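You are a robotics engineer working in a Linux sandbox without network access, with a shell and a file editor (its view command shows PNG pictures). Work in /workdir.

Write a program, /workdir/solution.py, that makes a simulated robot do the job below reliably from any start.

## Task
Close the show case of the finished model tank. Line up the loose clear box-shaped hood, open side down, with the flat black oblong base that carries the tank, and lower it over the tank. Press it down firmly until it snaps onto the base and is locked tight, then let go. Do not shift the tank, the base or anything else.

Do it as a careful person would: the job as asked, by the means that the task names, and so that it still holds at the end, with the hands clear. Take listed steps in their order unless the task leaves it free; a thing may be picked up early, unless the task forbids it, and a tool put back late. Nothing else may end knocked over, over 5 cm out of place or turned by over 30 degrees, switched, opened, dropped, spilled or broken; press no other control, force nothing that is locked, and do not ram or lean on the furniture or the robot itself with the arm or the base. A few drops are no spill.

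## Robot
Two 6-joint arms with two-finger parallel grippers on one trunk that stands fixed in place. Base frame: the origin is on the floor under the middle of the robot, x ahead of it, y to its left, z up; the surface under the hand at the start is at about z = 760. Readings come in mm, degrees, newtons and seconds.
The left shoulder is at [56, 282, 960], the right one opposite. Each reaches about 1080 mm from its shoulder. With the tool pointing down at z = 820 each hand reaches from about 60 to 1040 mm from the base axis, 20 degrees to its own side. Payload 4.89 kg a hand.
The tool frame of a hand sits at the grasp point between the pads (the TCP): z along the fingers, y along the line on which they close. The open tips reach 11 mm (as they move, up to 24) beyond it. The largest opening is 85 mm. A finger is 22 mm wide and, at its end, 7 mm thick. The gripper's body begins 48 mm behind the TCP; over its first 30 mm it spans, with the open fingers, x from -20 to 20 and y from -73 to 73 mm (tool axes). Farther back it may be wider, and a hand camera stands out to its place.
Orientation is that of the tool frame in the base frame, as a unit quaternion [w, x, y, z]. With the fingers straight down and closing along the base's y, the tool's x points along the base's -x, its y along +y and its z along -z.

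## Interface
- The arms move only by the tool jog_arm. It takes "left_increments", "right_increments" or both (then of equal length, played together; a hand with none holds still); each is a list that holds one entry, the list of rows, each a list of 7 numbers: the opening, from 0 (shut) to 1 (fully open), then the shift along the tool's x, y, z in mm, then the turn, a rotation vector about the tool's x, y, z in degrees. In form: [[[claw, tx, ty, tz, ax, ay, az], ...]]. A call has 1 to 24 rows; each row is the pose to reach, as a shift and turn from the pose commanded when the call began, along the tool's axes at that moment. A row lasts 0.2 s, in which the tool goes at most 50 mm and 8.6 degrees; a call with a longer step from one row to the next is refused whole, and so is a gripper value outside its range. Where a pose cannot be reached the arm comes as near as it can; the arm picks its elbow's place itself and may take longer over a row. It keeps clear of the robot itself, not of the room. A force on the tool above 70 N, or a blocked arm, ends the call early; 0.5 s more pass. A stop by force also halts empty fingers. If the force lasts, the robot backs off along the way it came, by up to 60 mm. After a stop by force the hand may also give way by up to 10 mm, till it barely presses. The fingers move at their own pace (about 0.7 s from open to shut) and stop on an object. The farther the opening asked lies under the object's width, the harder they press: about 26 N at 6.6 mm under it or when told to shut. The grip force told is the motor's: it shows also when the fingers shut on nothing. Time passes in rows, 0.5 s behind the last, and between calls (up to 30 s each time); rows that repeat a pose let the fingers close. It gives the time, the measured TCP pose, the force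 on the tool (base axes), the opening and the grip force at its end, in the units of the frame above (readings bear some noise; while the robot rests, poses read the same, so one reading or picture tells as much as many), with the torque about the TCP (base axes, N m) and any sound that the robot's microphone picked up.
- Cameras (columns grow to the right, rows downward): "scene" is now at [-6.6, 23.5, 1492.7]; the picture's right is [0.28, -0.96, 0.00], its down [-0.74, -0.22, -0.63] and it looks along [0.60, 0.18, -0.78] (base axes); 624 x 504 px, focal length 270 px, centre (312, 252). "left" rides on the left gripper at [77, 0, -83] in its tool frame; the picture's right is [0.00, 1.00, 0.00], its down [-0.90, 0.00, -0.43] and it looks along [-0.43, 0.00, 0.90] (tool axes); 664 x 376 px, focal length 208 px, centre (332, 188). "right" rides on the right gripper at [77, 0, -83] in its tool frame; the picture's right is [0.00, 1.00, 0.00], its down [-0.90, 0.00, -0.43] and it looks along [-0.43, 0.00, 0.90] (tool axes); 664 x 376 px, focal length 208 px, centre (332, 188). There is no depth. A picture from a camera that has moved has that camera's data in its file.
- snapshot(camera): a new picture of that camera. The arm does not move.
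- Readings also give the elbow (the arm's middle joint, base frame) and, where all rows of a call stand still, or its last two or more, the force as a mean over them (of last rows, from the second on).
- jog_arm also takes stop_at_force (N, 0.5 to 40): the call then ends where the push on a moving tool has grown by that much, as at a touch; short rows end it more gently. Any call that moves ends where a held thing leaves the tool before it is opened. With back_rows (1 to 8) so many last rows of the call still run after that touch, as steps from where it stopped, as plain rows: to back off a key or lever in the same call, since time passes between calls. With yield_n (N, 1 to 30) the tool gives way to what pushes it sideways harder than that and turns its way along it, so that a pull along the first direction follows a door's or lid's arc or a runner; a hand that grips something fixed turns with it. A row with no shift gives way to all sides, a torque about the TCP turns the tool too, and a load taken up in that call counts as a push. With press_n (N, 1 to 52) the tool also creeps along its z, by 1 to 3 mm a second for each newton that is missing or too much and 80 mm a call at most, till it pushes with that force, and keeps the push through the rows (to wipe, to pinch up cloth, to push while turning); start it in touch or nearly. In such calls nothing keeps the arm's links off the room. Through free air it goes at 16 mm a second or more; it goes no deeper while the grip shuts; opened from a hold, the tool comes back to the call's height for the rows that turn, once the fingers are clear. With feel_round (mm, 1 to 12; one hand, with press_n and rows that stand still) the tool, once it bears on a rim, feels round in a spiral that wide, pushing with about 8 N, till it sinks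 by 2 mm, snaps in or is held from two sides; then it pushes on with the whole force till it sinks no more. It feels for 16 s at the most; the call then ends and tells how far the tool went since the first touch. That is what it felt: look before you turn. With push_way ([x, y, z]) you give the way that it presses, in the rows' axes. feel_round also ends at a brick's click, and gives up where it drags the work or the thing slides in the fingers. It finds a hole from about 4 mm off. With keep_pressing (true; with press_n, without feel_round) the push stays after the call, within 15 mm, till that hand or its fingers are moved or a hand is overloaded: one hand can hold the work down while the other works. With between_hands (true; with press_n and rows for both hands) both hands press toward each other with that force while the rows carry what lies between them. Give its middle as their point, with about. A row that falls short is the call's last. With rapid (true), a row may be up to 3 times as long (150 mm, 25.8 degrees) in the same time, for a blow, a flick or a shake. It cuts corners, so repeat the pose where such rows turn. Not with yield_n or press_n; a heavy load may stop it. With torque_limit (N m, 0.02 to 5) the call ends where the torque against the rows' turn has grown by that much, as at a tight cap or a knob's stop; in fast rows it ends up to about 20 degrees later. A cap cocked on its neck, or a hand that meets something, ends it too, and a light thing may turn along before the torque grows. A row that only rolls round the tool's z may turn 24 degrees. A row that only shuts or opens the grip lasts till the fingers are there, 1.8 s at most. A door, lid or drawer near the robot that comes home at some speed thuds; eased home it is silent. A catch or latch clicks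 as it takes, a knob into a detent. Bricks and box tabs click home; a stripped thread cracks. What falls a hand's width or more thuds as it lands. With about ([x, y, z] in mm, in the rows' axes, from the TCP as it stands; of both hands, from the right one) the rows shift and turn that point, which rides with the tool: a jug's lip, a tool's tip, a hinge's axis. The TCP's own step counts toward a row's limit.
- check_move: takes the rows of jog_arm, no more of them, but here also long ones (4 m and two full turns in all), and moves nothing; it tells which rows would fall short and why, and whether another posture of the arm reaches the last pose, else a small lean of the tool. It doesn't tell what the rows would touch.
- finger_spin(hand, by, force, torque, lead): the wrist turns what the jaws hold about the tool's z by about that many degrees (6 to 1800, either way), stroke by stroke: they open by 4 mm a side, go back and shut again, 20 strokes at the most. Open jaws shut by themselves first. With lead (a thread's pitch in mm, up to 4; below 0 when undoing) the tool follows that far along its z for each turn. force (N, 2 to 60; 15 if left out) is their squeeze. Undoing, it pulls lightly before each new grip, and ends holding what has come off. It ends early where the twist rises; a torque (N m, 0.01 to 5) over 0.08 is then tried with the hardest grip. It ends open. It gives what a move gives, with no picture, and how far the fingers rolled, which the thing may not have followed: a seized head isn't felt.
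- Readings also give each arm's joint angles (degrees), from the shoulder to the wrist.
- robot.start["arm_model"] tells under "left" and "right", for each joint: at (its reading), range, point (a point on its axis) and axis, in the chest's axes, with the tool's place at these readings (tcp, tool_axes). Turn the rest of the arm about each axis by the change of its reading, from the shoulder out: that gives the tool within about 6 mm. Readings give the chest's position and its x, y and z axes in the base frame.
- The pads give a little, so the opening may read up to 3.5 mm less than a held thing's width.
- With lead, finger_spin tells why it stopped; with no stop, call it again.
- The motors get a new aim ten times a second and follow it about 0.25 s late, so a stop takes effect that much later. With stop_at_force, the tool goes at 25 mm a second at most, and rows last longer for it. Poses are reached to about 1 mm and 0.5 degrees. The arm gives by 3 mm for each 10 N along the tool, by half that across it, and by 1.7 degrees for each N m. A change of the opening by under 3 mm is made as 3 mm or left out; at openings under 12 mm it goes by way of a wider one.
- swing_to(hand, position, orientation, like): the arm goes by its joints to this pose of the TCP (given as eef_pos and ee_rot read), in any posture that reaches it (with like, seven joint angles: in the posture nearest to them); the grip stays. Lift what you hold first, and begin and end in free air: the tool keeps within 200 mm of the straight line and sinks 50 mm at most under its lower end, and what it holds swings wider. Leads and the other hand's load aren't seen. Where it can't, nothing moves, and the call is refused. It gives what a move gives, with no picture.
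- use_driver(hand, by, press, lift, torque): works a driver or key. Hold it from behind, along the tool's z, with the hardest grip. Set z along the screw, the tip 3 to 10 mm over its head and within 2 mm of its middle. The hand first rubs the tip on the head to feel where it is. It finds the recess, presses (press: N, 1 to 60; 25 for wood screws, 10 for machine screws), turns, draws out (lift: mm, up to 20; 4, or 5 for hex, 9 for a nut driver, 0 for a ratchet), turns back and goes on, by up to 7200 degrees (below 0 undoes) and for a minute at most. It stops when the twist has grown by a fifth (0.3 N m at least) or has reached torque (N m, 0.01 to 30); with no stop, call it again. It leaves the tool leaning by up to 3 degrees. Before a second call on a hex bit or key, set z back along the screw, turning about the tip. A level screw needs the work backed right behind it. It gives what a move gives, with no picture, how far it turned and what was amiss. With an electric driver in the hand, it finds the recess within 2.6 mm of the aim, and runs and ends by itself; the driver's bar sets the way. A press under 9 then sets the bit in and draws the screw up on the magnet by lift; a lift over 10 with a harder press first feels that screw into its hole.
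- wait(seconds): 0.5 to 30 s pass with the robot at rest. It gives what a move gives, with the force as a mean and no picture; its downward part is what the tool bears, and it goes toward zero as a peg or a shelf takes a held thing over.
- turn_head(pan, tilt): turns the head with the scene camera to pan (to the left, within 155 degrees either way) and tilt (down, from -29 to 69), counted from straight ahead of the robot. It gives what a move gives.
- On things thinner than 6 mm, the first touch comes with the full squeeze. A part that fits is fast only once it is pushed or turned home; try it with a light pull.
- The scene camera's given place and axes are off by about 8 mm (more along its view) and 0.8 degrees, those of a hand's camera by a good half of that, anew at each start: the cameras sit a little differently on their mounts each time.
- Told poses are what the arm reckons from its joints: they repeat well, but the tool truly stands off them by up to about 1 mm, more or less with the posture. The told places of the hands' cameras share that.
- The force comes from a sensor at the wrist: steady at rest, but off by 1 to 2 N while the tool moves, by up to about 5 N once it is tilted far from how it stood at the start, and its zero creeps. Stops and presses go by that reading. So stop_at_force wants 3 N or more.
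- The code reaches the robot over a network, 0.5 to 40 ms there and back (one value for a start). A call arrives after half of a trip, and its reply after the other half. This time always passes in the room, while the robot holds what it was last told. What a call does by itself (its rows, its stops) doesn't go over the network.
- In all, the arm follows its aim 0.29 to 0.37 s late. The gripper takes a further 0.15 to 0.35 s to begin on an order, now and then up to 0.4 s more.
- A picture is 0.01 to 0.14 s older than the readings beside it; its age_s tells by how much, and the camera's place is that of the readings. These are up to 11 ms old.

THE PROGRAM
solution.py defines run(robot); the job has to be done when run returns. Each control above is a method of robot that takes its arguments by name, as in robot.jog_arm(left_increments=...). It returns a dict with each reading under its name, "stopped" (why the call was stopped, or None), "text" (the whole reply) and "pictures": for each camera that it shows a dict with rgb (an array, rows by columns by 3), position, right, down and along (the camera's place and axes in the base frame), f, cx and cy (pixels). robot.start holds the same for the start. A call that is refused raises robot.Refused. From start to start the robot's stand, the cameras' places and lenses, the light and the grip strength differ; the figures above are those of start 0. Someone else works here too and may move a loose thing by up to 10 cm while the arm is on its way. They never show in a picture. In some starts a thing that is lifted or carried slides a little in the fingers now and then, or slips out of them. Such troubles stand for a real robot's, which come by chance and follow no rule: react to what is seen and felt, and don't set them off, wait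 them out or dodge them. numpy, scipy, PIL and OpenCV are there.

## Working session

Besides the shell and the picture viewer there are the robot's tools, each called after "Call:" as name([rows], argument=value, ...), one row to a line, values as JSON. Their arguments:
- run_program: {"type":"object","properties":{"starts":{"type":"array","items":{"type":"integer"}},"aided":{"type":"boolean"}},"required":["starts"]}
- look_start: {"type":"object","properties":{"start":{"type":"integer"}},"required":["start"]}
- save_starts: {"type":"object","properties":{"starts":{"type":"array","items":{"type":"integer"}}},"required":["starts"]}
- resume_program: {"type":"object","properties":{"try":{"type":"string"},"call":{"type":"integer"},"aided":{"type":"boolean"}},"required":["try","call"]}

Start 0 reads:
time: 0.0
left_eef_pos: [691.6, 268.6, 1023.7]
left_ee_rot: [0.0, 0.0, 1.0, 0.0]
left_ft_force: [0.0, 0.0, 0.0]
left_ft_torque: [0.0, 0.0, 0.0]
left_gripper_width: 85.0
left_finger_force: 0.1
left_joint angles: [1.6, 21.3, 0.0, 82.1, 103.3, 90.0, 1.6]
left_elbow: [213.9, 408.9, 1356.0]
right_eef_pos: [535.6, -165.5, 1053.3]
right_ee_rot: [0.0, 0.0, 1.0, 0.0]
right_ft_force: [0.0, 0.0, 0.0]
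right_ft_torque: [0.0, 0.0, 0.0]
right_gripper_width: 85.0
right_finger_force: 0.1
right_joint angles: [13.8, 5.5, 0.0, 97.5, 103.0, 90.0, 13.7]
right_elbow: [97.9, -404.1, 1382.9]
chest position: [0.0, 0.1, 960.0]
chest axes: [[1.0, 0.0, 0.0], [0.0, 1.0, 0.0], [0.0, 0.0, 1.0]]
head pan, tilt: [16.5, 50.9]
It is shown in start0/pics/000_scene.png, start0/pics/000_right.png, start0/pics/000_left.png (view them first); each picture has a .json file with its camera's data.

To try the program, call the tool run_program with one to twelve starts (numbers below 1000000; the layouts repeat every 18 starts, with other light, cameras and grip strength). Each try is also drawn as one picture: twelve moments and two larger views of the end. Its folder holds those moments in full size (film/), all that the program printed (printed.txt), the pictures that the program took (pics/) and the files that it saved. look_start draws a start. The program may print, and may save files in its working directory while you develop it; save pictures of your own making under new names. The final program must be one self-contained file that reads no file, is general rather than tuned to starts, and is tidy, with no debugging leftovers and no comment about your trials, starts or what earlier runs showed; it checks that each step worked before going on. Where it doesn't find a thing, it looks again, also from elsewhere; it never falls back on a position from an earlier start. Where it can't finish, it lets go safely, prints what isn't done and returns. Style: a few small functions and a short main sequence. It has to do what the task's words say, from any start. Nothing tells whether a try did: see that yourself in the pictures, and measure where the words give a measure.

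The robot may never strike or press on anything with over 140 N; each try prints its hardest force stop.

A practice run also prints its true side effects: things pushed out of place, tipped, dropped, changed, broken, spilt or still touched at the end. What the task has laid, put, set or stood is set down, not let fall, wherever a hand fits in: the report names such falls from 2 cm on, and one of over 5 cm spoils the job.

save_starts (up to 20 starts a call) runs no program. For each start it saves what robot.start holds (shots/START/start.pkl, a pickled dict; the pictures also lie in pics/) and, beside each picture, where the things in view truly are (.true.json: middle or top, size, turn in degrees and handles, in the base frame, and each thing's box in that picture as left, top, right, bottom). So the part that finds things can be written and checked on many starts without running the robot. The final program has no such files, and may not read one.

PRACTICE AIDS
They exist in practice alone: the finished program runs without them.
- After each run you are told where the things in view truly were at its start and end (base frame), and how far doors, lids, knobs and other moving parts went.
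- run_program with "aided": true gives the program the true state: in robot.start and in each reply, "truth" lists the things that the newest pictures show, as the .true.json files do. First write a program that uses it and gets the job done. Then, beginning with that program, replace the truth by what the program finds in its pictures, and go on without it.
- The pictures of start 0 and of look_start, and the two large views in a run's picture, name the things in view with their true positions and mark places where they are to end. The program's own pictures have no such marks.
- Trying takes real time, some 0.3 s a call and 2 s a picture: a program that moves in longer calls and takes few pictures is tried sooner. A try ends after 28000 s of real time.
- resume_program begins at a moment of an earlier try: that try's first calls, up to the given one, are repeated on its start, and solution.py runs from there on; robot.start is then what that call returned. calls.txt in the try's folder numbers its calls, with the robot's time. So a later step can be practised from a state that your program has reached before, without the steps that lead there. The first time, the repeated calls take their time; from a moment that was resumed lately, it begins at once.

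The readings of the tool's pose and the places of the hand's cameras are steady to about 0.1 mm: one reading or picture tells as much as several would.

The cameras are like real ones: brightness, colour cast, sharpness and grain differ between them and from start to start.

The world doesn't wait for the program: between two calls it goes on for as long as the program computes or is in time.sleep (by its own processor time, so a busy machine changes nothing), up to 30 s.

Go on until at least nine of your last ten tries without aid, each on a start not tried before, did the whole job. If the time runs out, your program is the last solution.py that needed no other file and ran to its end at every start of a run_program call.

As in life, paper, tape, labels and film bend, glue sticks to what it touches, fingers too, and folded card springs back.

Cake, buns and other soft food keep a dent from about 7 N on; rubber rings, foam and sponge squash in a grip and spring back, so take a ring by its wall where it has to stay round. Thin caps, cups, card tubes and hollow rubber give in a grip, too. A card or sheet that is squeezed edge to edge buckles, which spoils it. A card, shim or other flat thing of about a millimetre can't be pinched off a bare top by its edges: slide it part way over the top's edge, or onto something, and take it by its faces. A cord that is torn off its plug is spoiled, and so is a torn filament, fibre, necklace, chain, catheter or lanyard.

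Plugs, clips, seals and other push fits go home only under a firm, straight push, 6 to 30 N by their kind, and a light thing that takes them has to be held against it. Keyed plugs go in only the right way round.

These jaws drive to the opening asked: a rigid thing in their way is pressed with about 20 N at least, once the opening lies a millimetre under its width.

```bash
cd /workdir; ls -laR . | head -50; cat start0/pics/*.json
```

```text
.:
total 16
drwxr-xr-x  4 agent agent 4096 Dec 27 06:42 .
drwxr-xr-x 22 root  root  4096 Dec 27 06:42 ..
drwxr-xr-x  2 agent agent 4096 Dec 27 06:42 pics
drwxr-xr-x  3 agent agent 4096 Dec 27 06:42 start0

./pics:
total 8
drwxr-xr-x 2 agent agent 4096 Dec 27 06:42 .
drwxr-xr-x 4 agent agent 4096 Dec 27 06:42 ..

./start0:
total 12
drwxr-xr-x 3 agent agent 4096 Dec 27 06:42 .
drwxr-xr-x 4 agent agent 4096 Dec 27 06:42 ..
drwxr-xr-x 2 agent agent 4096 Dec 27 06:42 pics

./start0/pics:
total 1172
drwxr-xr-x 2 agent agent   4096 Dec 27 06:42 .
drwxr-xr-x 3 agent agent   4096 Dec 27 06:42 ..
-rw-r--r-- 1 agent agent    192 Jan  1  1970 000_left.json
-rw-r--r-- 1 agent agent 409029 Jan  1  1970 000_left.png
-rw-r--r-- 1 agent agent    193 Jan  1  1970 000_right.json
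-rw-r--r-- 1 agent agent 309750 Jan  1  1970 000_right.png
-rw-r--r-- 1 agent agent    193 Jan  1  1970 000_scene.json
-rw-r--r-- 1 agent agent 455163 Jan  1  1970 000_scene.png
{"position": [613.9, 267.7, 1106.9], "right": [-0.0005, 1.0, -0.0013], "down": [0.903, 0.001, 0.4296], "along": [0.4296, -0.0009, -0.903], "f": 207.9, "cx": 332.0, "cy": 188.0, "age_s": 0.048}{"position": [459.4, -165.7, 1135.9], "right": [-0.0007, 1.0, 0.0004], "down": [0.9025, 0.0006, 0.4307], "along": [0.4307, 0.0007, -0.9025], "f": 207.9, "cx": 332.0, "cy": 188.0, "age_s": 0.03}{"position": [-6.6, 23.5, 1492.7], "right": [0.2833, -0.959, 0.0], "down": [-0.7443, -0.2199, -0.6306], "along": [0.6047, 0.1786, -0.7761], "f": 269.9, "cx": 312.0, "cy": 252.0, "age_s": 0.035}
```

View /workdir/start0/pics/000_scene.png

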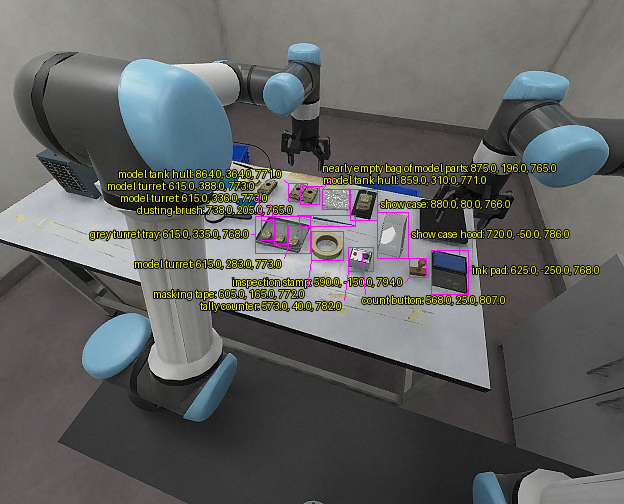

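View /workdir/start0/pics/000_right.png

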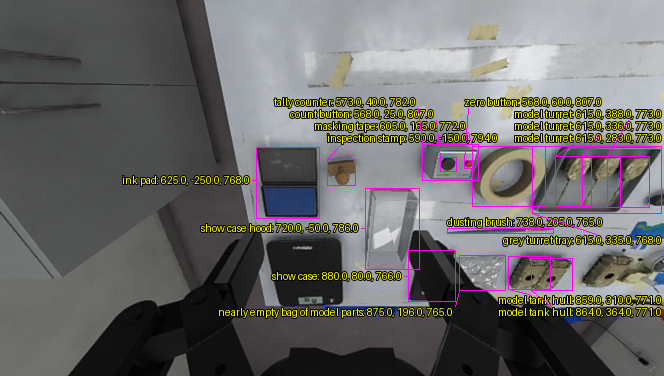

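View /workdir/start0/pics/000_left.png

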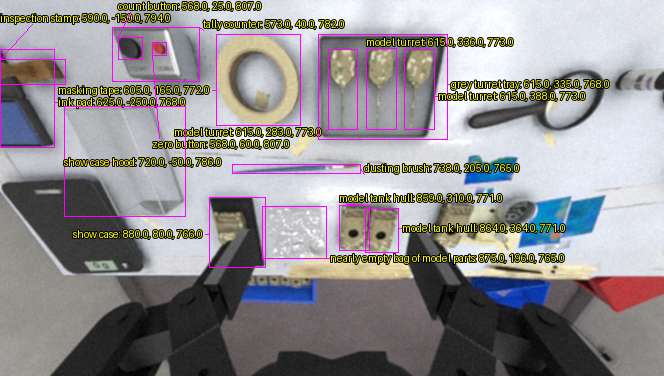

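Call:
save_starts(starts=[0,1,2,3,4,5,6,7,8,9,10,11,12,13,14,15,16,17])

```text
shots/0: start.pkl, pics/000_scene.true.json, pics/000_right.true.json, pics/000_left.true.json
shots/1: start.pkl, pics/000_scene.true.json, pics/000_right.true.json, pics/000_left.true.json
shots/2: start.pkl, pics/000_scene.true.json, pics/000_right.true.json, pics/000_left.true.json
shots/3: start.pkl, pics/000_scene.true.json, pics/000_right.true.json, pics/000_left.true.json
shots/4: start.pkl, pics/000_scene.true.json, pics/000_right.true.json, pics/000_left.true.json
shots/5: start.pkl, pics/000_scene.true.json, pics/000_right.true.json, pics/000_left.true.json
shots/6: start.pkl, pics/000_scene.true.json, pics/000_right.true.json, pics/000_left.true.json
shots/7: start.pkl, pics/000_scene.true.json, pics/000_right.true.json, pics/000_left.true.json
shots/8: start.pkl, pics/000_scene.true.json, pics/000_right.true.json, pics/000_left.true.json
shots/9: start.pkl, pics/000_scene.true.json, pics/000_right.true.json, pics/000_left.true.json
shots/10: start.pkl, pics/000_scene.true.json, pics/000_right.true.json, pics/000_left.true.json
shots/11: start.pkl, pics/000_scene.true.json, pics/000_right.true.json, pics/000_left.true.json
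shots/12: start.pkl, pics/000_scene.true.json, pics/000_right.true.json, pics/000_left.true.json
shots/13: start.pkl, pics/000_scene.true.json, pics/000_right.true.json, pics/000_left.true.json
shots/14: start.pkl, pics/000_scene.true.json, pics/000_right.true.json, pics/000_left.true.json
shots/15: start.pkl, pics/000_scene.true.json, pics/000_right.true.json, pics/000_left.true.json
shots/16: start.pkl, pics/000_scene.true.json, pics/000_right.true.json, pics/000_left.true.json
shots/17: start.pkl, pics/000_scene.true.json, pics/000_right.true.json, pics/000_left.true.json
```

```bash
cd /workdir; ls -R shots | head -40; nproc; free -g; python3 -c "
import cv2,scipy,numpy,sys;print(cv2.__version__,scipy.__version__,numpy.__version__,sys.version)"; pip list 2>/dev/null
```

```text
shots:
0
1
10
11
12
13
14
15
16
17
2
3
4
5
6
7
8
9

shots/0:
pics
start.pkl

shots/0/pics:
000_left.json
000_left.png
000_left.true.json
000_right.json
000_right.png
000_right.true.json
000_scene.json
000_scene.png
000_scene.true.json

shots/1:
pics
start.pkl

shots/1/pics:
2
               total        used        free      shared  buff/cache   available
Mem:               3           0           3           0           0           3
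Swap:              0           0           0
4.12.0 1.16.1 2.3.5 3.13.15 (main, Aug  5 2026, 12:25:43) [GCC 15.3.0]
```

```bash
cd /workdir; cat shots/0/pics/000_scene.true.json; echo; python3 -c "
import pickle
d=pickle.load(open('shots/0/start.pkl','rb'))
for k,v in d.items():
    if k=='pictures':
        for c,p in v.items(): print(c,{a:(b if a!='rgb' else b.shape) for a,b in p.items()})
    else: print(k,':',v)
"
```

```text
{"time_s": 0.0, "things": [{"name": "show case", "centre": [880.0, 80.0, 766.0], "size": [80.0, 170.0, 12.0], "yaw": 90.0, "tilt": 0, "foot_top_z": [760.0, 772.0], "box": [350, 189, 377, 220]}, {"name": "dusting brush", "centre": [738.0, 205.0, 765.0], "size": [225.0, 9.0, 10.0], "yaw": 94.0, "tilt": 0, "foot_top_z": [760.0, 770.0], "box": [299, 215, 355, 226]}, {"name": "model turret", "centre": [615.0, 283.0, 773.0], "size": [36.0, 105.0, 18.0], "yaw": 91.0, "tilt": 0, "foot_top_z": [764.0, 782.0], "box": [288, 225, 301, 247]}, {"name": "inspection stamp", "centre": [590.0, -150.0, 794.0], "size": [50.0, 25.0, 69.0], "yaw": 98.0, "tilt": 0, "foot_top_z": [760.0, 829.0], "box": [409, 258, 426, 277]}, {"name": "model turret", "centre": [615.0, 336.0, 773.0], "size": [36.0, 105.0, 18.0], "yaw": 92.0, "tilt": 0, "foot_top_z": [764.0, 782.0], "box": [274, 223, 287, 244]}, {"name": "grey turret tray", "centre": [615.0, 335.0, 768.0], "size": [170.0, 135.0, 16.0], "yaw": 90.0, "tilt": 0, "foot_top_z": [760.0, 776.0], "box": [255, 216, 310, 253]}, {"name": "masking tape", "centre": [605.0, 165.0, 772.0], "size": [112.0, 112.0, 25.0], "yaw": 110.0, "tilt": 0, "foot_top_z": [760.0, 785.0], "box": [311, 231, 343, 260]}, {"name": "model turret", "centre": [615.0, 388.0, 773.0], "size": [36.0, 105.0, 18.0], "yaw": 92.0, "tilt": 0, "foot_top_z": [764.0, 782.0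], "box": [261, 220, 275, 240]}, {"name": "model tank hull", "centre": [859.0, 310.0, 771.0], "size": [50.0, 104.0, 22.0], "yaw": 88.0, "tilt": 0, "foot_top_z": [760.0, 782.0], "box": [300, 186, 319, 204]}, {"name": "count button", "centre": [568.0, 25.0, 807.0], "handles": [[568.0, 25.0, 812.0]], "moves": "slides", "axis": [0.0, 0.0, -1.0], "now": -0.0, "shut_open": [0.0, 5.0], "box": [362, 253, 369, 259]}, {"name": "ink pad", "centre": [625.0, -250.0, 768.0], "size": [110.0, 144.0, 16.0], "yaw": 90.0, "tilt": 0, "foot_top_z": [760.0, 776.0], "box": [431, 250, 468, 294]}, {"name": "model tank hull", "centre": [864.0, 364.0, 771.0], "size": [50.0, 104.0, 22.0], "yaw": 87.0, "tilt": 0, "foot_top_z": [760.0, 782.0], "box": [288, 183, 307, 201]}, {"name": "zero button", "centre": [568.0, 60.0, 807.0], "handles": [[568.0, 60.0, 811.0]], "moves": "slides", "axis": [0.0, 0.0, -1.0], "now": -0.0, "shut_open": [0.0, 4.0]}, {"name": "nearly empty bag of model parts", "centre": [875.0, 196.0, 765.0], "corners": [[807.0, 244.0, 766.0], [819.0, 135.0, 767.0], [942.0, 148.0, 770.0], [931.0, 257.0, 769.0]], "top_z": 770.0, "box": [322, 189, 349, 209]}, {"name": "show case hood", "centre": [720.0, -50.0, 786.0], "size": [79.0, 169.0, 52.0], "yaw": 90.0, "tilt": 0, "foot_top_z": [760.0, 812.0], "box": [377, 212, 408, 258]}, {"name": "tally counter", "centre": [573.0, 40.0, 782.0], "size": [70.0, 55.0, 45.0], "yaw": 90.0, "tilt": 0, "foot_top_z": [760.0, 805.0], "box": [348, 247, 373, 271]}]}
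stopped : None
text : time: 0.0
left_eef_pos: [691.6, 268.6, 1023.7]
left_ee_rot: [0.0, 0.0, 1.0, 0.0]
left_ft_force: [0.0, 0.0, 0.0]
left_ft_torque: [0.0, 0.0, 0.0]
left_gripper_width: 85.0
left_finger_force: 0.1
left_joint angles: [1.6, 21.3, 0.0, 82.1, 103.3, 90.0, 1.6]
left_elbow: [213.9, 408.9, 1356.0]
right_eef_pos: [535.6, -165.5, 1053.3]
right_ee_rot: [0.0, 0.0, 1.0, 0.0]
right_ft_force: [0.0, 0.0, 0.0]
right_ft_torque: [0.0, 0.0, 0.0]
right_gripper_width: 85.0
right_finger_force: 0.1
right_joint angles: [13.8, 5.5, 0.0, 97.5, 103.0, 90.0, 13.7]
right_elbow: [97.9, -404.1, 1382.9]
chest position: [0.0, 0.1, 960.0]
chest axes: [[1.0, 0.0, 0.0], [0.0, 1.0, 0.0], [0.0, 0.0, 1.0]]
head pan, tilt: [16.5, 50.9]
time : 0.0
left_eef_pos : [691.6, 268.6, 1023.7]
left_ee_rot : [0.0, 0.0, 1.0, 0.0]
left_ft_force : [0.0, 0.0, 0.0]
left_ft_torque : [0.0, 0.0, 0.0]
left_gripper_width : 85.0
left_finger_force : 0.1
left_joint angles : [1.6, 21.3, 0.0, 82.1, 103.3, 90.0, 1.6]
left_elbow : [213.9, 408.9, 1356.0]
right_eef_pos : [535.6, -165.5, 1053.3]
right_ee_rot : [0.0, 0.0, 1.0, 0.0]
right_ft_force : [0.0, 0.0, 0.0]
right_ft_torque : [0.0, 0.0, 0.0]
right_gripper_width : 85.0
right_finger_force : 0.1
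right_joint angles : [13.8, 5.5, 0.0, 97.5, 103.0, 90.0, 13.7]
right_elbow : [97.9, -404.1, 1382.9]
chest position : [0.0, 0.1, 960.0]
chest axes : [[1.0, 0.0, 0.0], [0.0, 1.0, 0.0], [0.0, 0.0, 1.0]]
head pan, tilt : [16.5, 50.9]
scene {'position': array([  -6.6,   23.5, 1492.7]), 'right': array([ 0.2833, -0.959 ,  0.    ]), 'down': array([-0.7443, -0.2199, -0.6306]), 'along': array([ 0.6047,  0.1786, -0.7761]), 'f': 269.9, 'cx': 312.0, 'cy': 252.0, 'age_s': 0.035, 'rgb': (504, 624, 3)}
right {'position': array([ 459.4, -165.7, 1135.9]), 'right': array([-7.e-04,  1.e+00,  4.e-04]), 'down': array([9.025e-01, 6.000e-04, 4.307e-01]), 'along': array([ 4.307e-01,  7.000e-04, -9.025e-01]), 'f': 207.9, 'cx': 332.0, 'cy': 188.0, 'age_s': 0.03, 'rgb': (376, 664, 3)}
left {'position': array([ 613.9,  267.7, 1106.9]), 'right': array([-5.0e-04,  1.0e+00, -1.3e-03]), 'down': array([0.903 , 0.001 , 0.4296]), 'along': array([ 4.296e-01, -9.000e-04, -9.030e-01]), 'f': 207.9, 'cx': 332.0, 'cy': 188.0, 'age_s': 0.048, 'rgb': (376, 664, 3)}
arm_model : {'left': {'at': [1.55, 21.26, 0.0, 82.08, 103.29, 89.95, 1.58], 'range': [[-170.0, 170.0], [-95.0, 112.0], [0.0, 0.0], [2.0, 164.0], [-66.0, 273.0], [-170.0, 170.0], [-175.0, 175.0]], 'point': [[60.0, 420.0, 0.0], [56.3, 282.0, 0.0], [56.3, 282.0, 0.0], [213.8, 408.8, 396.1], [595.1, 398.5, 305.7], [591.7, 271.6, 305.7], [691.6, 268.8, 205.6]], 'axis': [[0.0, 0.0, -1.0], [0.0271, 0.9996, 0.0], [0.0, 0.0, 0.0], [0.0271, 0.9996, 0.0], [-0.0271, -0.9996, 0.0], [0.9996, -0.0271, -0.0007], [0.0007, 0.0008, 1.0]], 'slides': [False, False, False, False, False, False, False], 'tcp': [691.5, 268.6, 63.6], 'tool_axes': [[-1.0, -0.0005, 0.0007], [-0.0005, 1.0, -0.0008], [-0.0007, -0.0008, -1.0]]}, 'right': {'at': [13.75, 5.46, 0.0, 97.49, 102.97, 89.98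, 13.72], 'range': [[-170.0, 170.0], [-95.0, 112.0], [0.0, 0.0], [2.0, 164.0], [-66.0, 273.0], [-170.0, 170.0], [-175.0, 175.0]], 'point': [[60.0, -420.0, 0.0], [27.2, -286.0, 0.0], [27.2, -286.0, 0.0], [97.7, -403.6, 423.1], [468.7, -312.8, 335.2], [438.5, -189.4, 335.2], [535.7, -165.6, 235.2]], 'axis': [[0.0, 0.0, 1.0], [-0.2377, 0.9713, 0.0], [0.0, 0.0, 0.0], [-0.2377, 0.9713, 0.0], [0.2377, -0.9713, 0.0], [-0.9713, -0.2377, -0.0004], [0.0003, 0.0005, -1.0]], 'slides': [False, False, False, False, False, False, False], 'tcp': [535.7, -165.5, 93.2], 'tool_axes': [[-1.0, -0.0006, -0.0003], [-0.0006, 1.0, 0.0005], [0.0003, 0.0005, -1.0]]}}
```

```bash
cd /workdir; cat > tools.py <<'E'
import json,pickle,glob,numpy as np
def truth(s,root='shots'):
    T={}
    for c in('scene','left','right'):
        for t in json.load(open(f'{root}/{s}/pics/000_{c}.true.json'))['things']:
            T.setdefault(t['name']+str(t['centre']),t)
    return list(T.values())
def start(s): return pickle.load(open(f'shots/{s}/start.pkl','rb'))
E
python3 -c "
from tools import *
for s in range(18):
    d=start(s)
    print(s,d['left_eef_pos'],d['right_eef_pos'],d['left_ee_rot'],d['right_ee_rot'],d['head pan, tilt'],d['chest position'],[ (c,p['rgb'].shape,p['f']) for c,p in d['pictures'].items()])
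    for t in truth(s):
        if 'show case' in t['name']: print('    ',{k:v for k,v in t.items() if k!='box'})
    print('      ',sorted(set(t['name'] for t in truth(s))))
"
python3 -c "
from PIL import Image
for k in range(3):
    W=Image.new('RGB',(1950,1100))
    for i in range(6):
        im=Image.open(f'shots/{k*6+i}/pics/000_scene.png'); W.paste(im,((i%3)*650,(i//3)*550))
    W.save(f'pics/sc{k}.png')
"
```

```text
0 [691.6, 268.6, 1023.7] [535.6, -165.5, 1053.3] [0.0, 0.0, 1.0, 0.0] [0.0, 0.0, 1.0, 0.0] [16.5, 50.9] [0.0, 0.1, 960.0] [('scene', (504, 624, 3), 269.9), ('right', (376, 664, 3), 207.9), ('left', (376, 664, 3), 207.9)]
     {'name': 'show case', 'centre': [880.0, 80.0, 766.0], 'size': [80.0, 170.0, 12.0], 'yaw': 90.0, 'tilt': 0, 'foot_top_z': [760.0, 772.0]}
     {'name': 'show case hood', 'centre': [720.0, -50.0, 786.0], 'size': [79.0, 169.0, 52.0], 'yaw': 90.0, 'tilt': 0, 'foot_top_z': [760.0, 812.0]}
       ['count button', 'dusting brush', 'grey turret tray', 'ink pad', 'inspection stamp', 'masking tape', 'model tank hull', 'model turret', 'nearly empty bag of model parts', 'show case', 'show case hood', 'tally counter', 'zero button']
1 [689.6, 335.2, 998.4] [629.8, -243.3, 1019.1] [0.001, 0.0, 1.0, 0.0] [0.0, 0.0, 1.0, -0.001] [-18.6, 49.9] [0.2, -0.1, 960.0] [('scene', (504, 624, 3), 237.3), ('right', (376, 664, 3), 207.9), ('left', (376, 664, 3), 207.9)]
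     {'name': 'show case', 'centre': [780.0, 80.0, 766.0], 'size': [80.0, 170.0, 12.0], 'yaw': 90.0, 'tilt': 0, 'foot_top_z': [760.0, 772.0]}
     {'name': 'show case hood', 'centre': [620.0, -50.0, 786.0], 'size': [79.0, 169.0, 52.0], 'yaw': 90.0, 'tilt': 0, 'foot_top_z': [760.0, 812.0]}
       ['bench scale', 'dusting brush', 'foil offcut', 'foil snippet', 'grey turret tray', 'ink pad', 'inspection stamp', 'model tank hull', 'model turret', 'nearly empty bag of model parts', 'show case', 'show case hood']
2 [524.3, 327.1, 1086.5] [595.9, -153.9, 1083.4] [-0.001, -0.001, 1.0, 0.001] [0.0, 0.0, 1.0, 0.0] [21.7, 45.5] [-0.0, -0.0, 960.0] [('scene', (504, 624, 3), 253.1), ('right', (376, 664, 3), 207.9), ('left', (376, 664, 3), 207.9)]
     {'name': 'show case', 'centre': [780.0, 130.0, 766.0], 'size': [80.0, 170.0, 12.0], 'yaw': 90.0, 'tilt': 0, 'foot_top_z': [760.0, 772.0]}
     {'name': 'show case hood', 'centre': [620.0, 0.0, 786.0], 'size': [79.0, 169.0, 52.0], 'yaw': 90.0, 'tilt': 0, 'foot_top_z': [760.0, 812.0]}
       ['bench scale', 'bench scale tare button', 'count button', 'dusting brush', 'grey turret tray', 'ink pad', 'inspection stamp', 'masking tape', 'model tank hull', 'model turret', 'show case', 'show case hood', 'tally counter', 'zero button']
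3 [600.1, 244.8, 988.9] [570.8, -169.5, 1061.9] [0.0, 0.001, 1.0, 0.0] [-0.001, 0.002, 1.0, 0.0] [-9.9, 42.1] [0.1, -0.1, 959.9] [('scene', (504, 624, 3), 290.1), ('right', (376, 664, 3), 207.9), ('left', (376, 664, 3), 207.9)]
     {'name': 'show case', 'centre': [830.0, 80.0, 766.0], 'size': [80.0, 170.0, 12.0], 'yaw': 90.0, 'tilt': 0, 'foot_top_z': [760.0, 772.0]}
     {'name': 'show case hood', 'centre': [670.0, -50.0, 786.0], 'size': [79.0, 169.0, 52.0], 'yaw': 90.0, 'tilt': 0, 'foot_top_z': [760.0, 812.0]}
       ['count button', 'dusting brush', 'grey turret tray', 'ink pad', 'inspection stamp', 'masking tape', 'model tank hull', 'model turret', 'nearly empty bag of model parts', 'show case', 'show case hood', 'tally counter', 'zero button']
4 [616.1, 341.4, 1083.5] [641.5, -258.3, 991.9] [0.0, 0.0, 1.0, 0.0] [0.0, 0.0, 1.0, 0.0] [-8.3, 51.3] [0.2, 0.1, 959.8] [('scene', (504, 624, 3), 296.4), ('right', (376, 664, 3), 207.9), ('left', (376, 664, 3), 207.9)]
     {'name': 'show case', 'centre': [880.0, 80.0, 766.0], 'size': [80.0, 170.0, 12.0], 'yaw': 90.0, 'tilt': 0, 'foot_top_z': [760.0, 772.0]}
     {'name': 'show case hood', 'centre': [720.0, -50.0, 786.0], 'size': [79.0, 169.0, 52.0], 'yaw': 90.0, 'tilt': 0, 'foot_top_z': [760.0, 812.0]}
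       ['bench scale', 'bench scale tare button', 'count button', 'dusting brush', 'grey turret tray', 'ink pad', 'inspection stamp', 'masking tape', 'model tank hull', 'model turret', 'show case', 'show case hood', 'tally counter', 'zero button']
5 [629.7, 283.8, 1059.3] [541.9, -253.9, 1078.6] [0.0, 0.0, 1.0, 0.0] [0.0, 0.0, 1.0, 0.0] [9.5, 51.8] [-0.1, -0.0, 960.0] [('scene', (504, 624, 3), 287.5), ('right', (376, 664, 3), 207.9), ('left', (376, 664, 3), 207.9)]
     {'name': 'show case', 'centre': [780.0, 80.0, 766.0], 'size': [80.0, 170.0, 12.0], 'yaw': 90.0, 'tilt': 0, 'foot_top_z': [760.0, 772.0]}
     {'name': 'show case hood', 'centre': [620.0, -50.0, 786.0], 'size': [79.0, 169.0, 52.0], 'yaw': 90.0, 'tilt': 0, 'foot_top_z': [760.0, 812.0]}
       ['dusting brush', 'finished model tank', 'grey turret tray', 'ink pad', 'inspection stamp', 'masking tape', 'model tank hull', 'model turret', 'nearly empty bag of model parts', 'show case', 'show case hood', 'zero button']
6 [576.2, 274.4, 1003.7] [535.8, -165.1, 1072.7] [0.001, 0.0, 1.0, 0.0] [-0.001, 0.0, 1.0, 0.0] [25.4, 33.0] [0.1, -0.0, 960.1] [('scene', (504, 624, 3), 263.9), ('right', (376, 664, 3), 207.9), ('left', (376, 664, 3), 207.9)]
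     {'name': 'show case', 'centre': [780.0, 130.0, 766.0], 'size': [80.0, 170.0, 12.0], 'yaw': 90.0, 'tilt': 0, 'foot_top_z': [760.0, 772.0]}
       ['count button', 'dusting brush', 'finished model tank', 'grey turret tray', 'ink pad', 'inspection stamp', 'masking tape', 'model tank hull', 'model turret', 'nearly empty bag of model parts', 'show case', 'tally counter', 'zero button']
7 [559.0, 230.5, 1081.0] [641.2, -185.1, 1002.2] [0.0, 0.0, 1.0, -0.001] [0.0, 0.001, 1.0, -0.001] [-16.3, 29.1] [0.1, -0.0, 960.1] [('scene', (504, 624, 3), 235.8), ('right', (376, 664, 3), 207.9), ('left', (376, 664, 3), 207.9)]
     {'name': 'show case', 'centre': [830.0, 80.0, 766.0], 'size': [80.0, 170.0, 12.0], 'yaw': 90.0, 'tilt': 0, 'foot_top_z': [760.0, 772.0]}
     {'name': 'show case hood', 'centre': [670.0, -50.0, 786.0], 'size': [79.0, 169.0, 52.0], 'yaw': 90.0, 'tilt': 0, 'foot_top_z': [760.0, 812.0]}
       ['bench scale', 'bench scale tare button', 'count button', 'dusting brush', 'grey turret tray', 'ink pad', 'inspection stamp', 'masking tape', 'model turret', 'show case', 'show case hood', 'tally counter', 'zero button']
8 [575.3, 276.4, 1007.5] [521.9, -204.8, 1095.2] [0.001, 0.0, 1.0, 0.0] [0.0, 0.002, 1.0, 0.0] [0.5, 52.9] [0.1, 0.1, 960.0] [('scene', (504, 624, 3), 233.2), ('right', (376, 664, 3), 207.9), ('left', (376, 664, 3), 207.9)]
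     {'name': 'show case', 'centre': [880.0, 80.0, 766.0], 'size': [80.0, 170.0, 12.0], 'yaw': 90.0, 'tilt': 0, 'foot_top_z': [760.0, 772.0]}
     {'name': 'show case hood', 'centre': [720.0, -50.0, 786.0], 'size': [79.0, 169.0, 52.0], 'yaw': 90.0, 'tilt': 0, 'foot_top_z': [760.0, 812.0]}
       ['count button', 'dusting brush', 'grey turret tray', 'ink pad', 'inspection stamp', 'masking tape', 'model tank hull', 'model turret', 'nearly empty bag of model parts', 'show case', 'show case hood', 'tally counter', 'zero button']
9 [676.2, 379.6, 1075.9] [674.1, -213.6, 1041.2] [0.0, 0.0, 1.0, 0.0] [0.0, 0.0, 1.0, 0.0] [-10.1, 41.9] [-0.0, -0.0, 960.0] [('scene', (504, 624, 3), 237.3), ('right', (376, 664, 3), 207.9), ('left', (376, 664, 3), 207.9)]
     {'name': 'show case', 'centre': [780.0, 80.0, 766.0], 'size': [80.0, 170.0, 12.0], 'yaw': 90.0, 'tilt': 0, 'foot_top_z': [760.0, 772.0]}
     {'name': 'show case hood', 'centre': [620.0, -50.0, 786.0], 'size': [79.0, 169.0, 52.0], 'yaw': 90.0, 'tilt': 0, 'foot_top_z': [760.0, 812.0]}
       ['bench scale', 'bench scale tare button', 'dusting brush', 'foil offcut', 'foil snippet', 'grey turret tray', 'ink pad', 'inspection stamp', 'model tank hull', 'model turret', 'show case', 'show case hood']
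10 [680.2, 330.9, 1078.8] [628.5, -252.7, 1012.6] [0.0, 0.0, 1.0, -0.001] [0.0, 0.0, 1.0, 0.0] [-10.4, 53.3] [-0.0, -0.0, 960.0] [('scene', (504, 624, 3), 300.2), ('right', (376, 664, 3), 207.9), ('left', (376, 664, 3), 207.9)]
     {'name': 'show case', 'centre': [780.0, 130.0, 766.0], 'size': [80.0, 170.0, 12.0], 'yaw': 90.0, 'tilt': 0, 'foot_top_z': [760.0, 772.0]}
     {'name': 'show case hood', 'centre': [620.0, 0.0, 786.0], 'size': [79.0, 169.0, 52.0], 'yaw': 90.0, 'tilt': 0, 'foot_top_z': [760.0, 812.0]}
       ['bench scale', 'bench scale tare button', 'dusting brush', 'finished model tank', 'grey turret tray', 'ink pad', 'inspection stamp', 'masking tape', 'model tank hull', 'model turret', 'nearly empty bag of model parts', 'show case', 'show case hood']
11 [629.3, 229.0, 1078.4] [550.5, -237.1, 1065.6] [0.0, 0.001, 1.0, 0.0] [0.001, 0.0, 1.0, -0.001] [15.2, 47.9] [0.0, 0.1, 960.0] [('scene', (504, 624, 3), 237.4), ('right', (376, 664, 3), 207.9), ('left', (376, 664, 3), 207.9)]
     {'name': 'show case', 'centre': [830.0, 80.0, 766.0], 'size': [80.0, 170.0, 12.0], 'yaw': 90.0, 'tilt': 0, 'foot_top_z': [760.0, 772.0]}
     {'name': 'show case hood', 'centre': [670.0, -50.0, 786.0], 'size': [79.0, 169.0, 52.0], 'yaw': 90.0, 'tilt': 0, 'foot_top_z': [760.0, 812.0]}
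       ['count button', 'dusting brush', 'grey turret tray', 'ink pad', 'inspection stamp', 'masking tape', 'model tank hull', 'model turret', 'nearly empty bag of model parts', 'show case', 'show case hood', 'tally counter', 'zero button']
12 [577.1, 297.9, 1083.3] [577.1, -176.7, 1031.7] [0.0, 0.0, 1.0, -0.001] [0.0, 0.0, 1.0, 0.0] [-11.6, 57.1] [-0.0, -0.1, 960.0] [('scene', (504, 624, 3), 281.0), ('right', (376, 664, 3), 207.9), ('left', (376, 664, 3), 207.9)]
     {'name': 'show case', 'centre': [780.0, 80.0, 766.0], 'size': [80.0, 170.0, 12.0], 'yaw': 90.0, 'tilt': 0, 'foot_top_z': [760.0, 772.0]}
     {'name': 'show case hood', 'centre': [620.0, -50.0, 786.0], 'size': [79.0, 169.0, 52.0], 'yaw': 90.0, 'tilt': 0, 'foot_top_z': [760.0, 812.0]}
       ['bench scale', 'count button', 'dusting brush', 'grey turret tray', 'ink pad', 'inspection stamp', 'masking tape', 'model tank hull', 'model turret', 'show case', 'show case hood', 'tally counter', 'zero button']
13 [698.3, 401.1, 1011.3] [602.2, -220.3, 1033.6] [0.0, 0.0, 1.0, 0.0] [0.0, 0.0, 1.0, 0.0] [0.6, 40.5] [0.2, 0.1, 960.2] [('scene', (504, 624, 3), 249.3), ('right', (376, 664, 3), 207.9), ('left', (376, 664, 3), 207.9)]
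     {'name': 'show case', 'centre': [780.0, 130.0, 766.0], 'size': [80.0, 170.0, 12.0], 'yaw': 90.0, 'tilt': 0, 'foot_top_z': [760.0, 772.0]}
     {'name': 'show case hood', 'centre': [620.0, 0.0, 786.0], 'size': [79.0, 169.0, 52.0], 'yaw': 90.0, 'tilt': 0, 'foot_top_z': [760.0, 812.0]}
       ['bench scale', 'dusting brush', 'foil offcut', 'foil snippet', 'grey turret tray', 'ink pad', 'inspection stamp', 'model tank hull', 'model turret', 'nearly empty bag of model parts', 'show case', 'show case hood']
14 [691.3, 253.2, 1020.2] [538.0, -158.3, 1021.9] [0.0, 0.0, 1.0, 0.0] [0.0, 0.0, 1.0, 0.0] [-11.5, 36.2] [0.1, 0.1, 960.0] [('scene', (504, 624, 3), 261.0), ('right', (376, 664, 3), 207.9), ('left', (376, 664, 3), 207.9)]
     {'name': 'show case', 'centre': [830.0, 80.0, 766.0], 'size': [80.0, 170.0, 12.0], 'yaw': 90.0, 'tilt': 0, 'foot_top_z': [760.0, 772.0]}
     {'name': 'show case hood', 'centre': [670.0, -50.0, 786.0], 'size': [79.0, 169.0, 52.0], 'yaw': 90.0, 'tilt': 0, 'foot_top_z': [760.0, 812.0]}
       ['count button', 'dusting brush', 'grey turret tray', 'ink pad', 'inspection stamp', 'masking tape', 'model tank hull', 'model turret', 'nearly empty bag of model parts', 'show case', 'show case hood', 'tally counter', 'zero button']
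15 [569.8, 244.5, 1079.7] [526.8, -191.8, 999.2] [0.001, 0.001, 1.0, 0.001] [-0.001, 0.0, 1.0, 0.001] [-6.8, 31.4] [0.1, -0.0, 960.0] [('scene', (504, 624, 3), 253.5), ('right', (376, 664, 3), 207.9), ('left', (376, 664, 3), 207.9)]
     {'name': 'show case', 'centre': [830.0, 80.0, 766.0], 'size': [80.0, 170.0, 12.0], 'yaw': 90.0, 'tilt': 0, 'foot_top_z': [760.0, 772.0]}
     {'name': 'show case hood', 'centre': [670.0, -50.0, 786.0], 'size': [79.0, 169.0, 52.0], 'yaw': 90.0, 'tilt': 0, 'foot_top_z': [760.0, 812.0]}
       ['bench scale', 'count button', 'dusting brush', 'grey turret tray', 'ink pad', 'inspection stamp', 'masking tape', 'model tank hull', 'model turret', 'nearly empty bag of model parts', 'show case', 'show case hood', 'tally counter', 'zero button']
16 [599.2, 239.1, 1072.2] [570.7, -252.9, 1094.8] [0.0, -0.001, 1.0, 0.0] [0.0, 0.0, 1.0, 0.0] [18.3, 44.8] [0.1, -0.1, 960.1] [('scene', (504, 624, 3), 314.7), ('right', (376, 664, 3), 207.9), ('left', (376, 664, 3), 207.9)]
     {'name': 'show case', 'centre': [830.0, 80.0, 766.0], 'size': [80.0, 170.0, 12.0], 'yaw': 90.0, 'tilt': 0, 'foot_top_z': [760.0, 772.0]}
     {'name': 'show case hood', 'centre': [670.0, -50.0, 786.0], 'size': [79.0, 169.0, 52.0], 'yaw': 90.0, 'tilt': 0, 'foot_top_z': [760.0, 812.0]}
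       ['count button', 'dusting brush', 'grey turret tray', 'ink pad', 'inspection stamp', 'masking tape', 'model tank hull', 'model turret', 'nearly empty bag of model parts', 'show case', 'show case hood', 'tally counter', 'zero button']
17 [687.8, 231.2, 1022.3] [584.6, -256.8, 1073.0] [0.0, 0.0, 1.0, 0.0] [0.0, 0.0, 1.0, 0.0] [6.8, 41.3] [0.0, -0.1, 960.0] [('scene', (504, 624, 3), 261.4), ('right', (376, 664, 3), 207.9), ('left', (376, 664, 3), 207.9)]
     {'name': 'show case', 'centre': [830.0, 80.0, 766.0], 'size': [80.0, 170.0, 12.0], 'yaw': 90.0, 'tilt': 0, 'foot_top_z': [760.0, 772.0]}
       ['count button', 'dusting brush', 'finished model tank', 'grey turret tray', 'ink pad', 'inspection stamp', 'masking tape', 'model tank hull', 'model turret', 'nearly empty bag of model parts', 'show case', 'zero button']
```

View /workdir/pics/sc0.png

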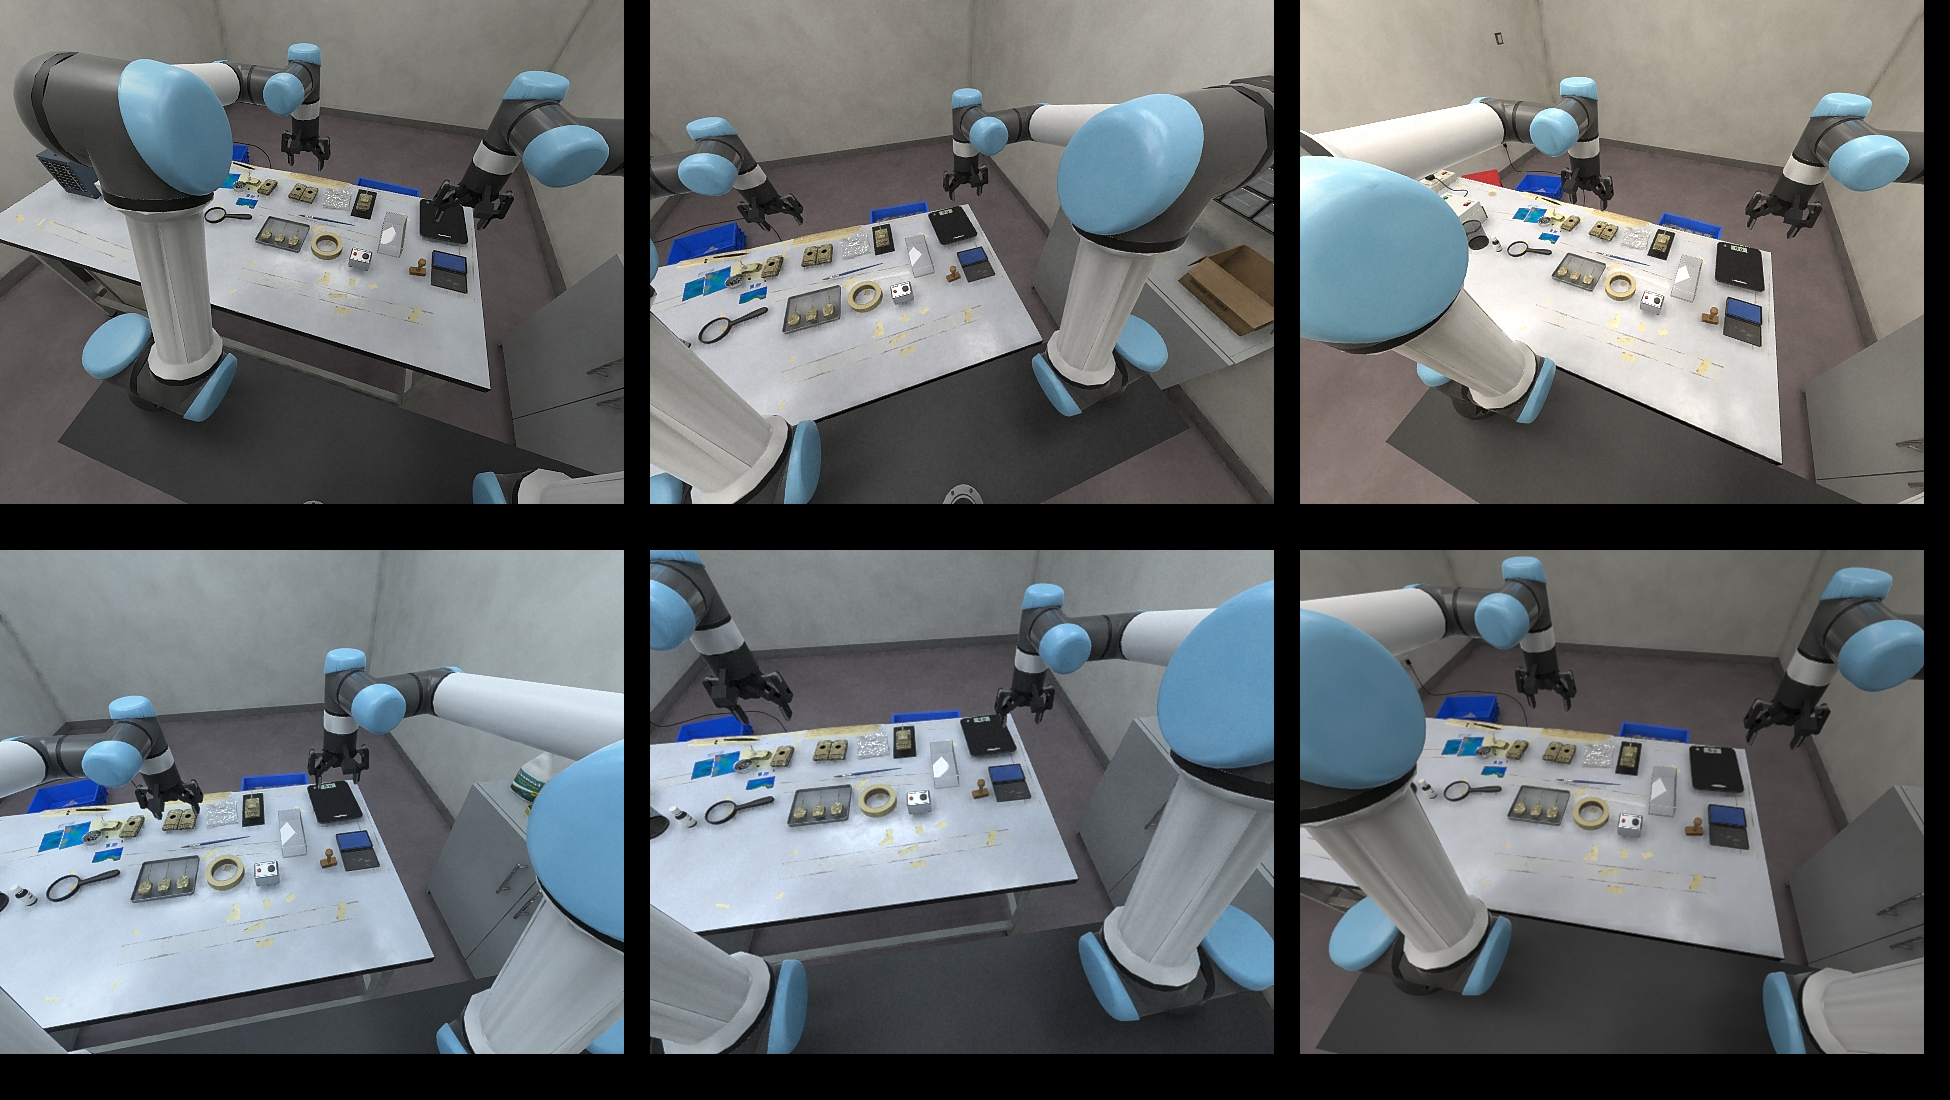

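```bash
cd /workdir; python3 -c "
from PIL import Image
from tools import *
W=Image.new('RGB',(1992,1128))
for i,s in enumerate([0,1,2,3,4,5,7,9,13]):
    im=Image.open(f'shots/{s}/pics/000_right.png'); W.paste(im,((i%3)*664,(i//3)*376))
W.save(f'pics/r0.png')
for t in truth(5): print({k:v for k,v in t.items() if k!='box'})
"
```

```text
{'name': 'show case', 'centre': [780.0, 80.0, 766.0], 'size': [80.0, 170.0, 12.0], 'yaw': 90.0, 'tilt': 0, 'foot_top_z': [760.0, 772.0]}
{'name': 'dusting brush', 'centre': [638.0, 205.0, 765.0], 'size': [225.0, 9.0, 10.0], 'yaw': 94.0, 'tilt': 0, 'foot_top_z': [760.0, 770.0]}
{'name': 'ink pad', 'centre': [525.0, -250.0, 768.0], 'size': [110.0, 144.0, 16.0], 'yaw': 90.0, 'tilt': 0, 'foot_top_z': [760.0, 776.0]}
{'name': 'model tank hull', 'centre': [759.0, 310.0, 771.0], 'size': [50.0, 104.0, 22.0], 'yaw': 88.0, 'tilt': 0, 'foot_top_z': [760.0, 782.0]}
{'name': 'inspection stamp', 'centre': [490.0, -150.0, 794.0], 'size': [50.0, 25.0, 69.0], 'yaw': 98.0, 'tilt': 0, 'foot_top_z': [760.0, 829.0]}
{'name': 'model turret', 'centre': [515.0, 283.0, 773.0], 'size': [36.0, 105.0, 18.0], 'yaw': 91.0, 'tilt': 0, 'foot_top_z': [764.0, 782.0]}
{'name': 'grey turret tray', 'centre': [515.0, 335.0, 768.0], 'size': [170.0, 135.0, 16.0], 'yaw': 90.0, 'tilt': 0, 'foot_top_z': [760.0, 776.0]}
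{'name': 'model turret', 'centre': [515.0, 336.0, 773.0], 'size': [36.0, 105.0, 18.0], 'yaw': 92.0, 'tilt': 0, 'foot_top_z': [764.0, 782.0]}
{'name': 'model tank hull', 'centre': [764.0, 364.0, 771.0], 'size': [50.0, 104.0, 22.0], 'yaw': 87.0, 'tilt': 0, 'foot_top_z': [760.0, 782.0]}
{'name': 'model turret', 'centre': [515.0, 388.0, 773.0], 'size': [36.0, 105.0, 18.0], 'yaw': 92.0, 'tilt': 0, 'foot_top_z': [764.0, 782.0]}
{'name': 'masking tape', 'centre': [505.0, 165.0, 772.0], 'size': [112.0, 112.0, 25.0], 'yaw': 110.0, 'tilt': 0, 'foot_top_z': [760.0, 785.0]}
{'name': 'nearly empty bag of model parts', 'centre': [775.0, 196.0, 765.0], 'corners': [[707.0, 244.0, 766.0], [719.0, 135.0, 767.0], [842.0, 148.0, 770.0], [831.0, 257.0, 769.0]], 'top_z': 770.0}
{'name': 'show case hood', 'centre': [620.0, -50.0, 786.0], 'size': [79.0, 169.0, 52.0], 'yaw': 90.0, 'tilt': 0, 'foot_top_z': [760.0, 812.0]}
{'name': 'model turret', 'centre': [795.0, 80.0, 796.0], 'size': [36.0, 105.0, 18.0], 'yaw': 90.0, 'tilt': 0, 'foot_top_z': [787.0, 805.0]}
{'name': 'finished model tank', 'centre': [765.0, 80.0, 783.0], 'size': [50.0, 104.0, 22.0], 'yaw': 90.0, 'tilt': 0, 'foot_top_z': [772.0, 794.0]}
{'name': 'zero button', 'centre': [468.0, 60.0, 807.0], 'handles': [[468.0, 60.0, 811.0]], 'moves': 'slides', 'axis': [0.0, 0.0, -1.0], 'now': -0.0, 'shut_open': [0.0, 4.0]}
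```

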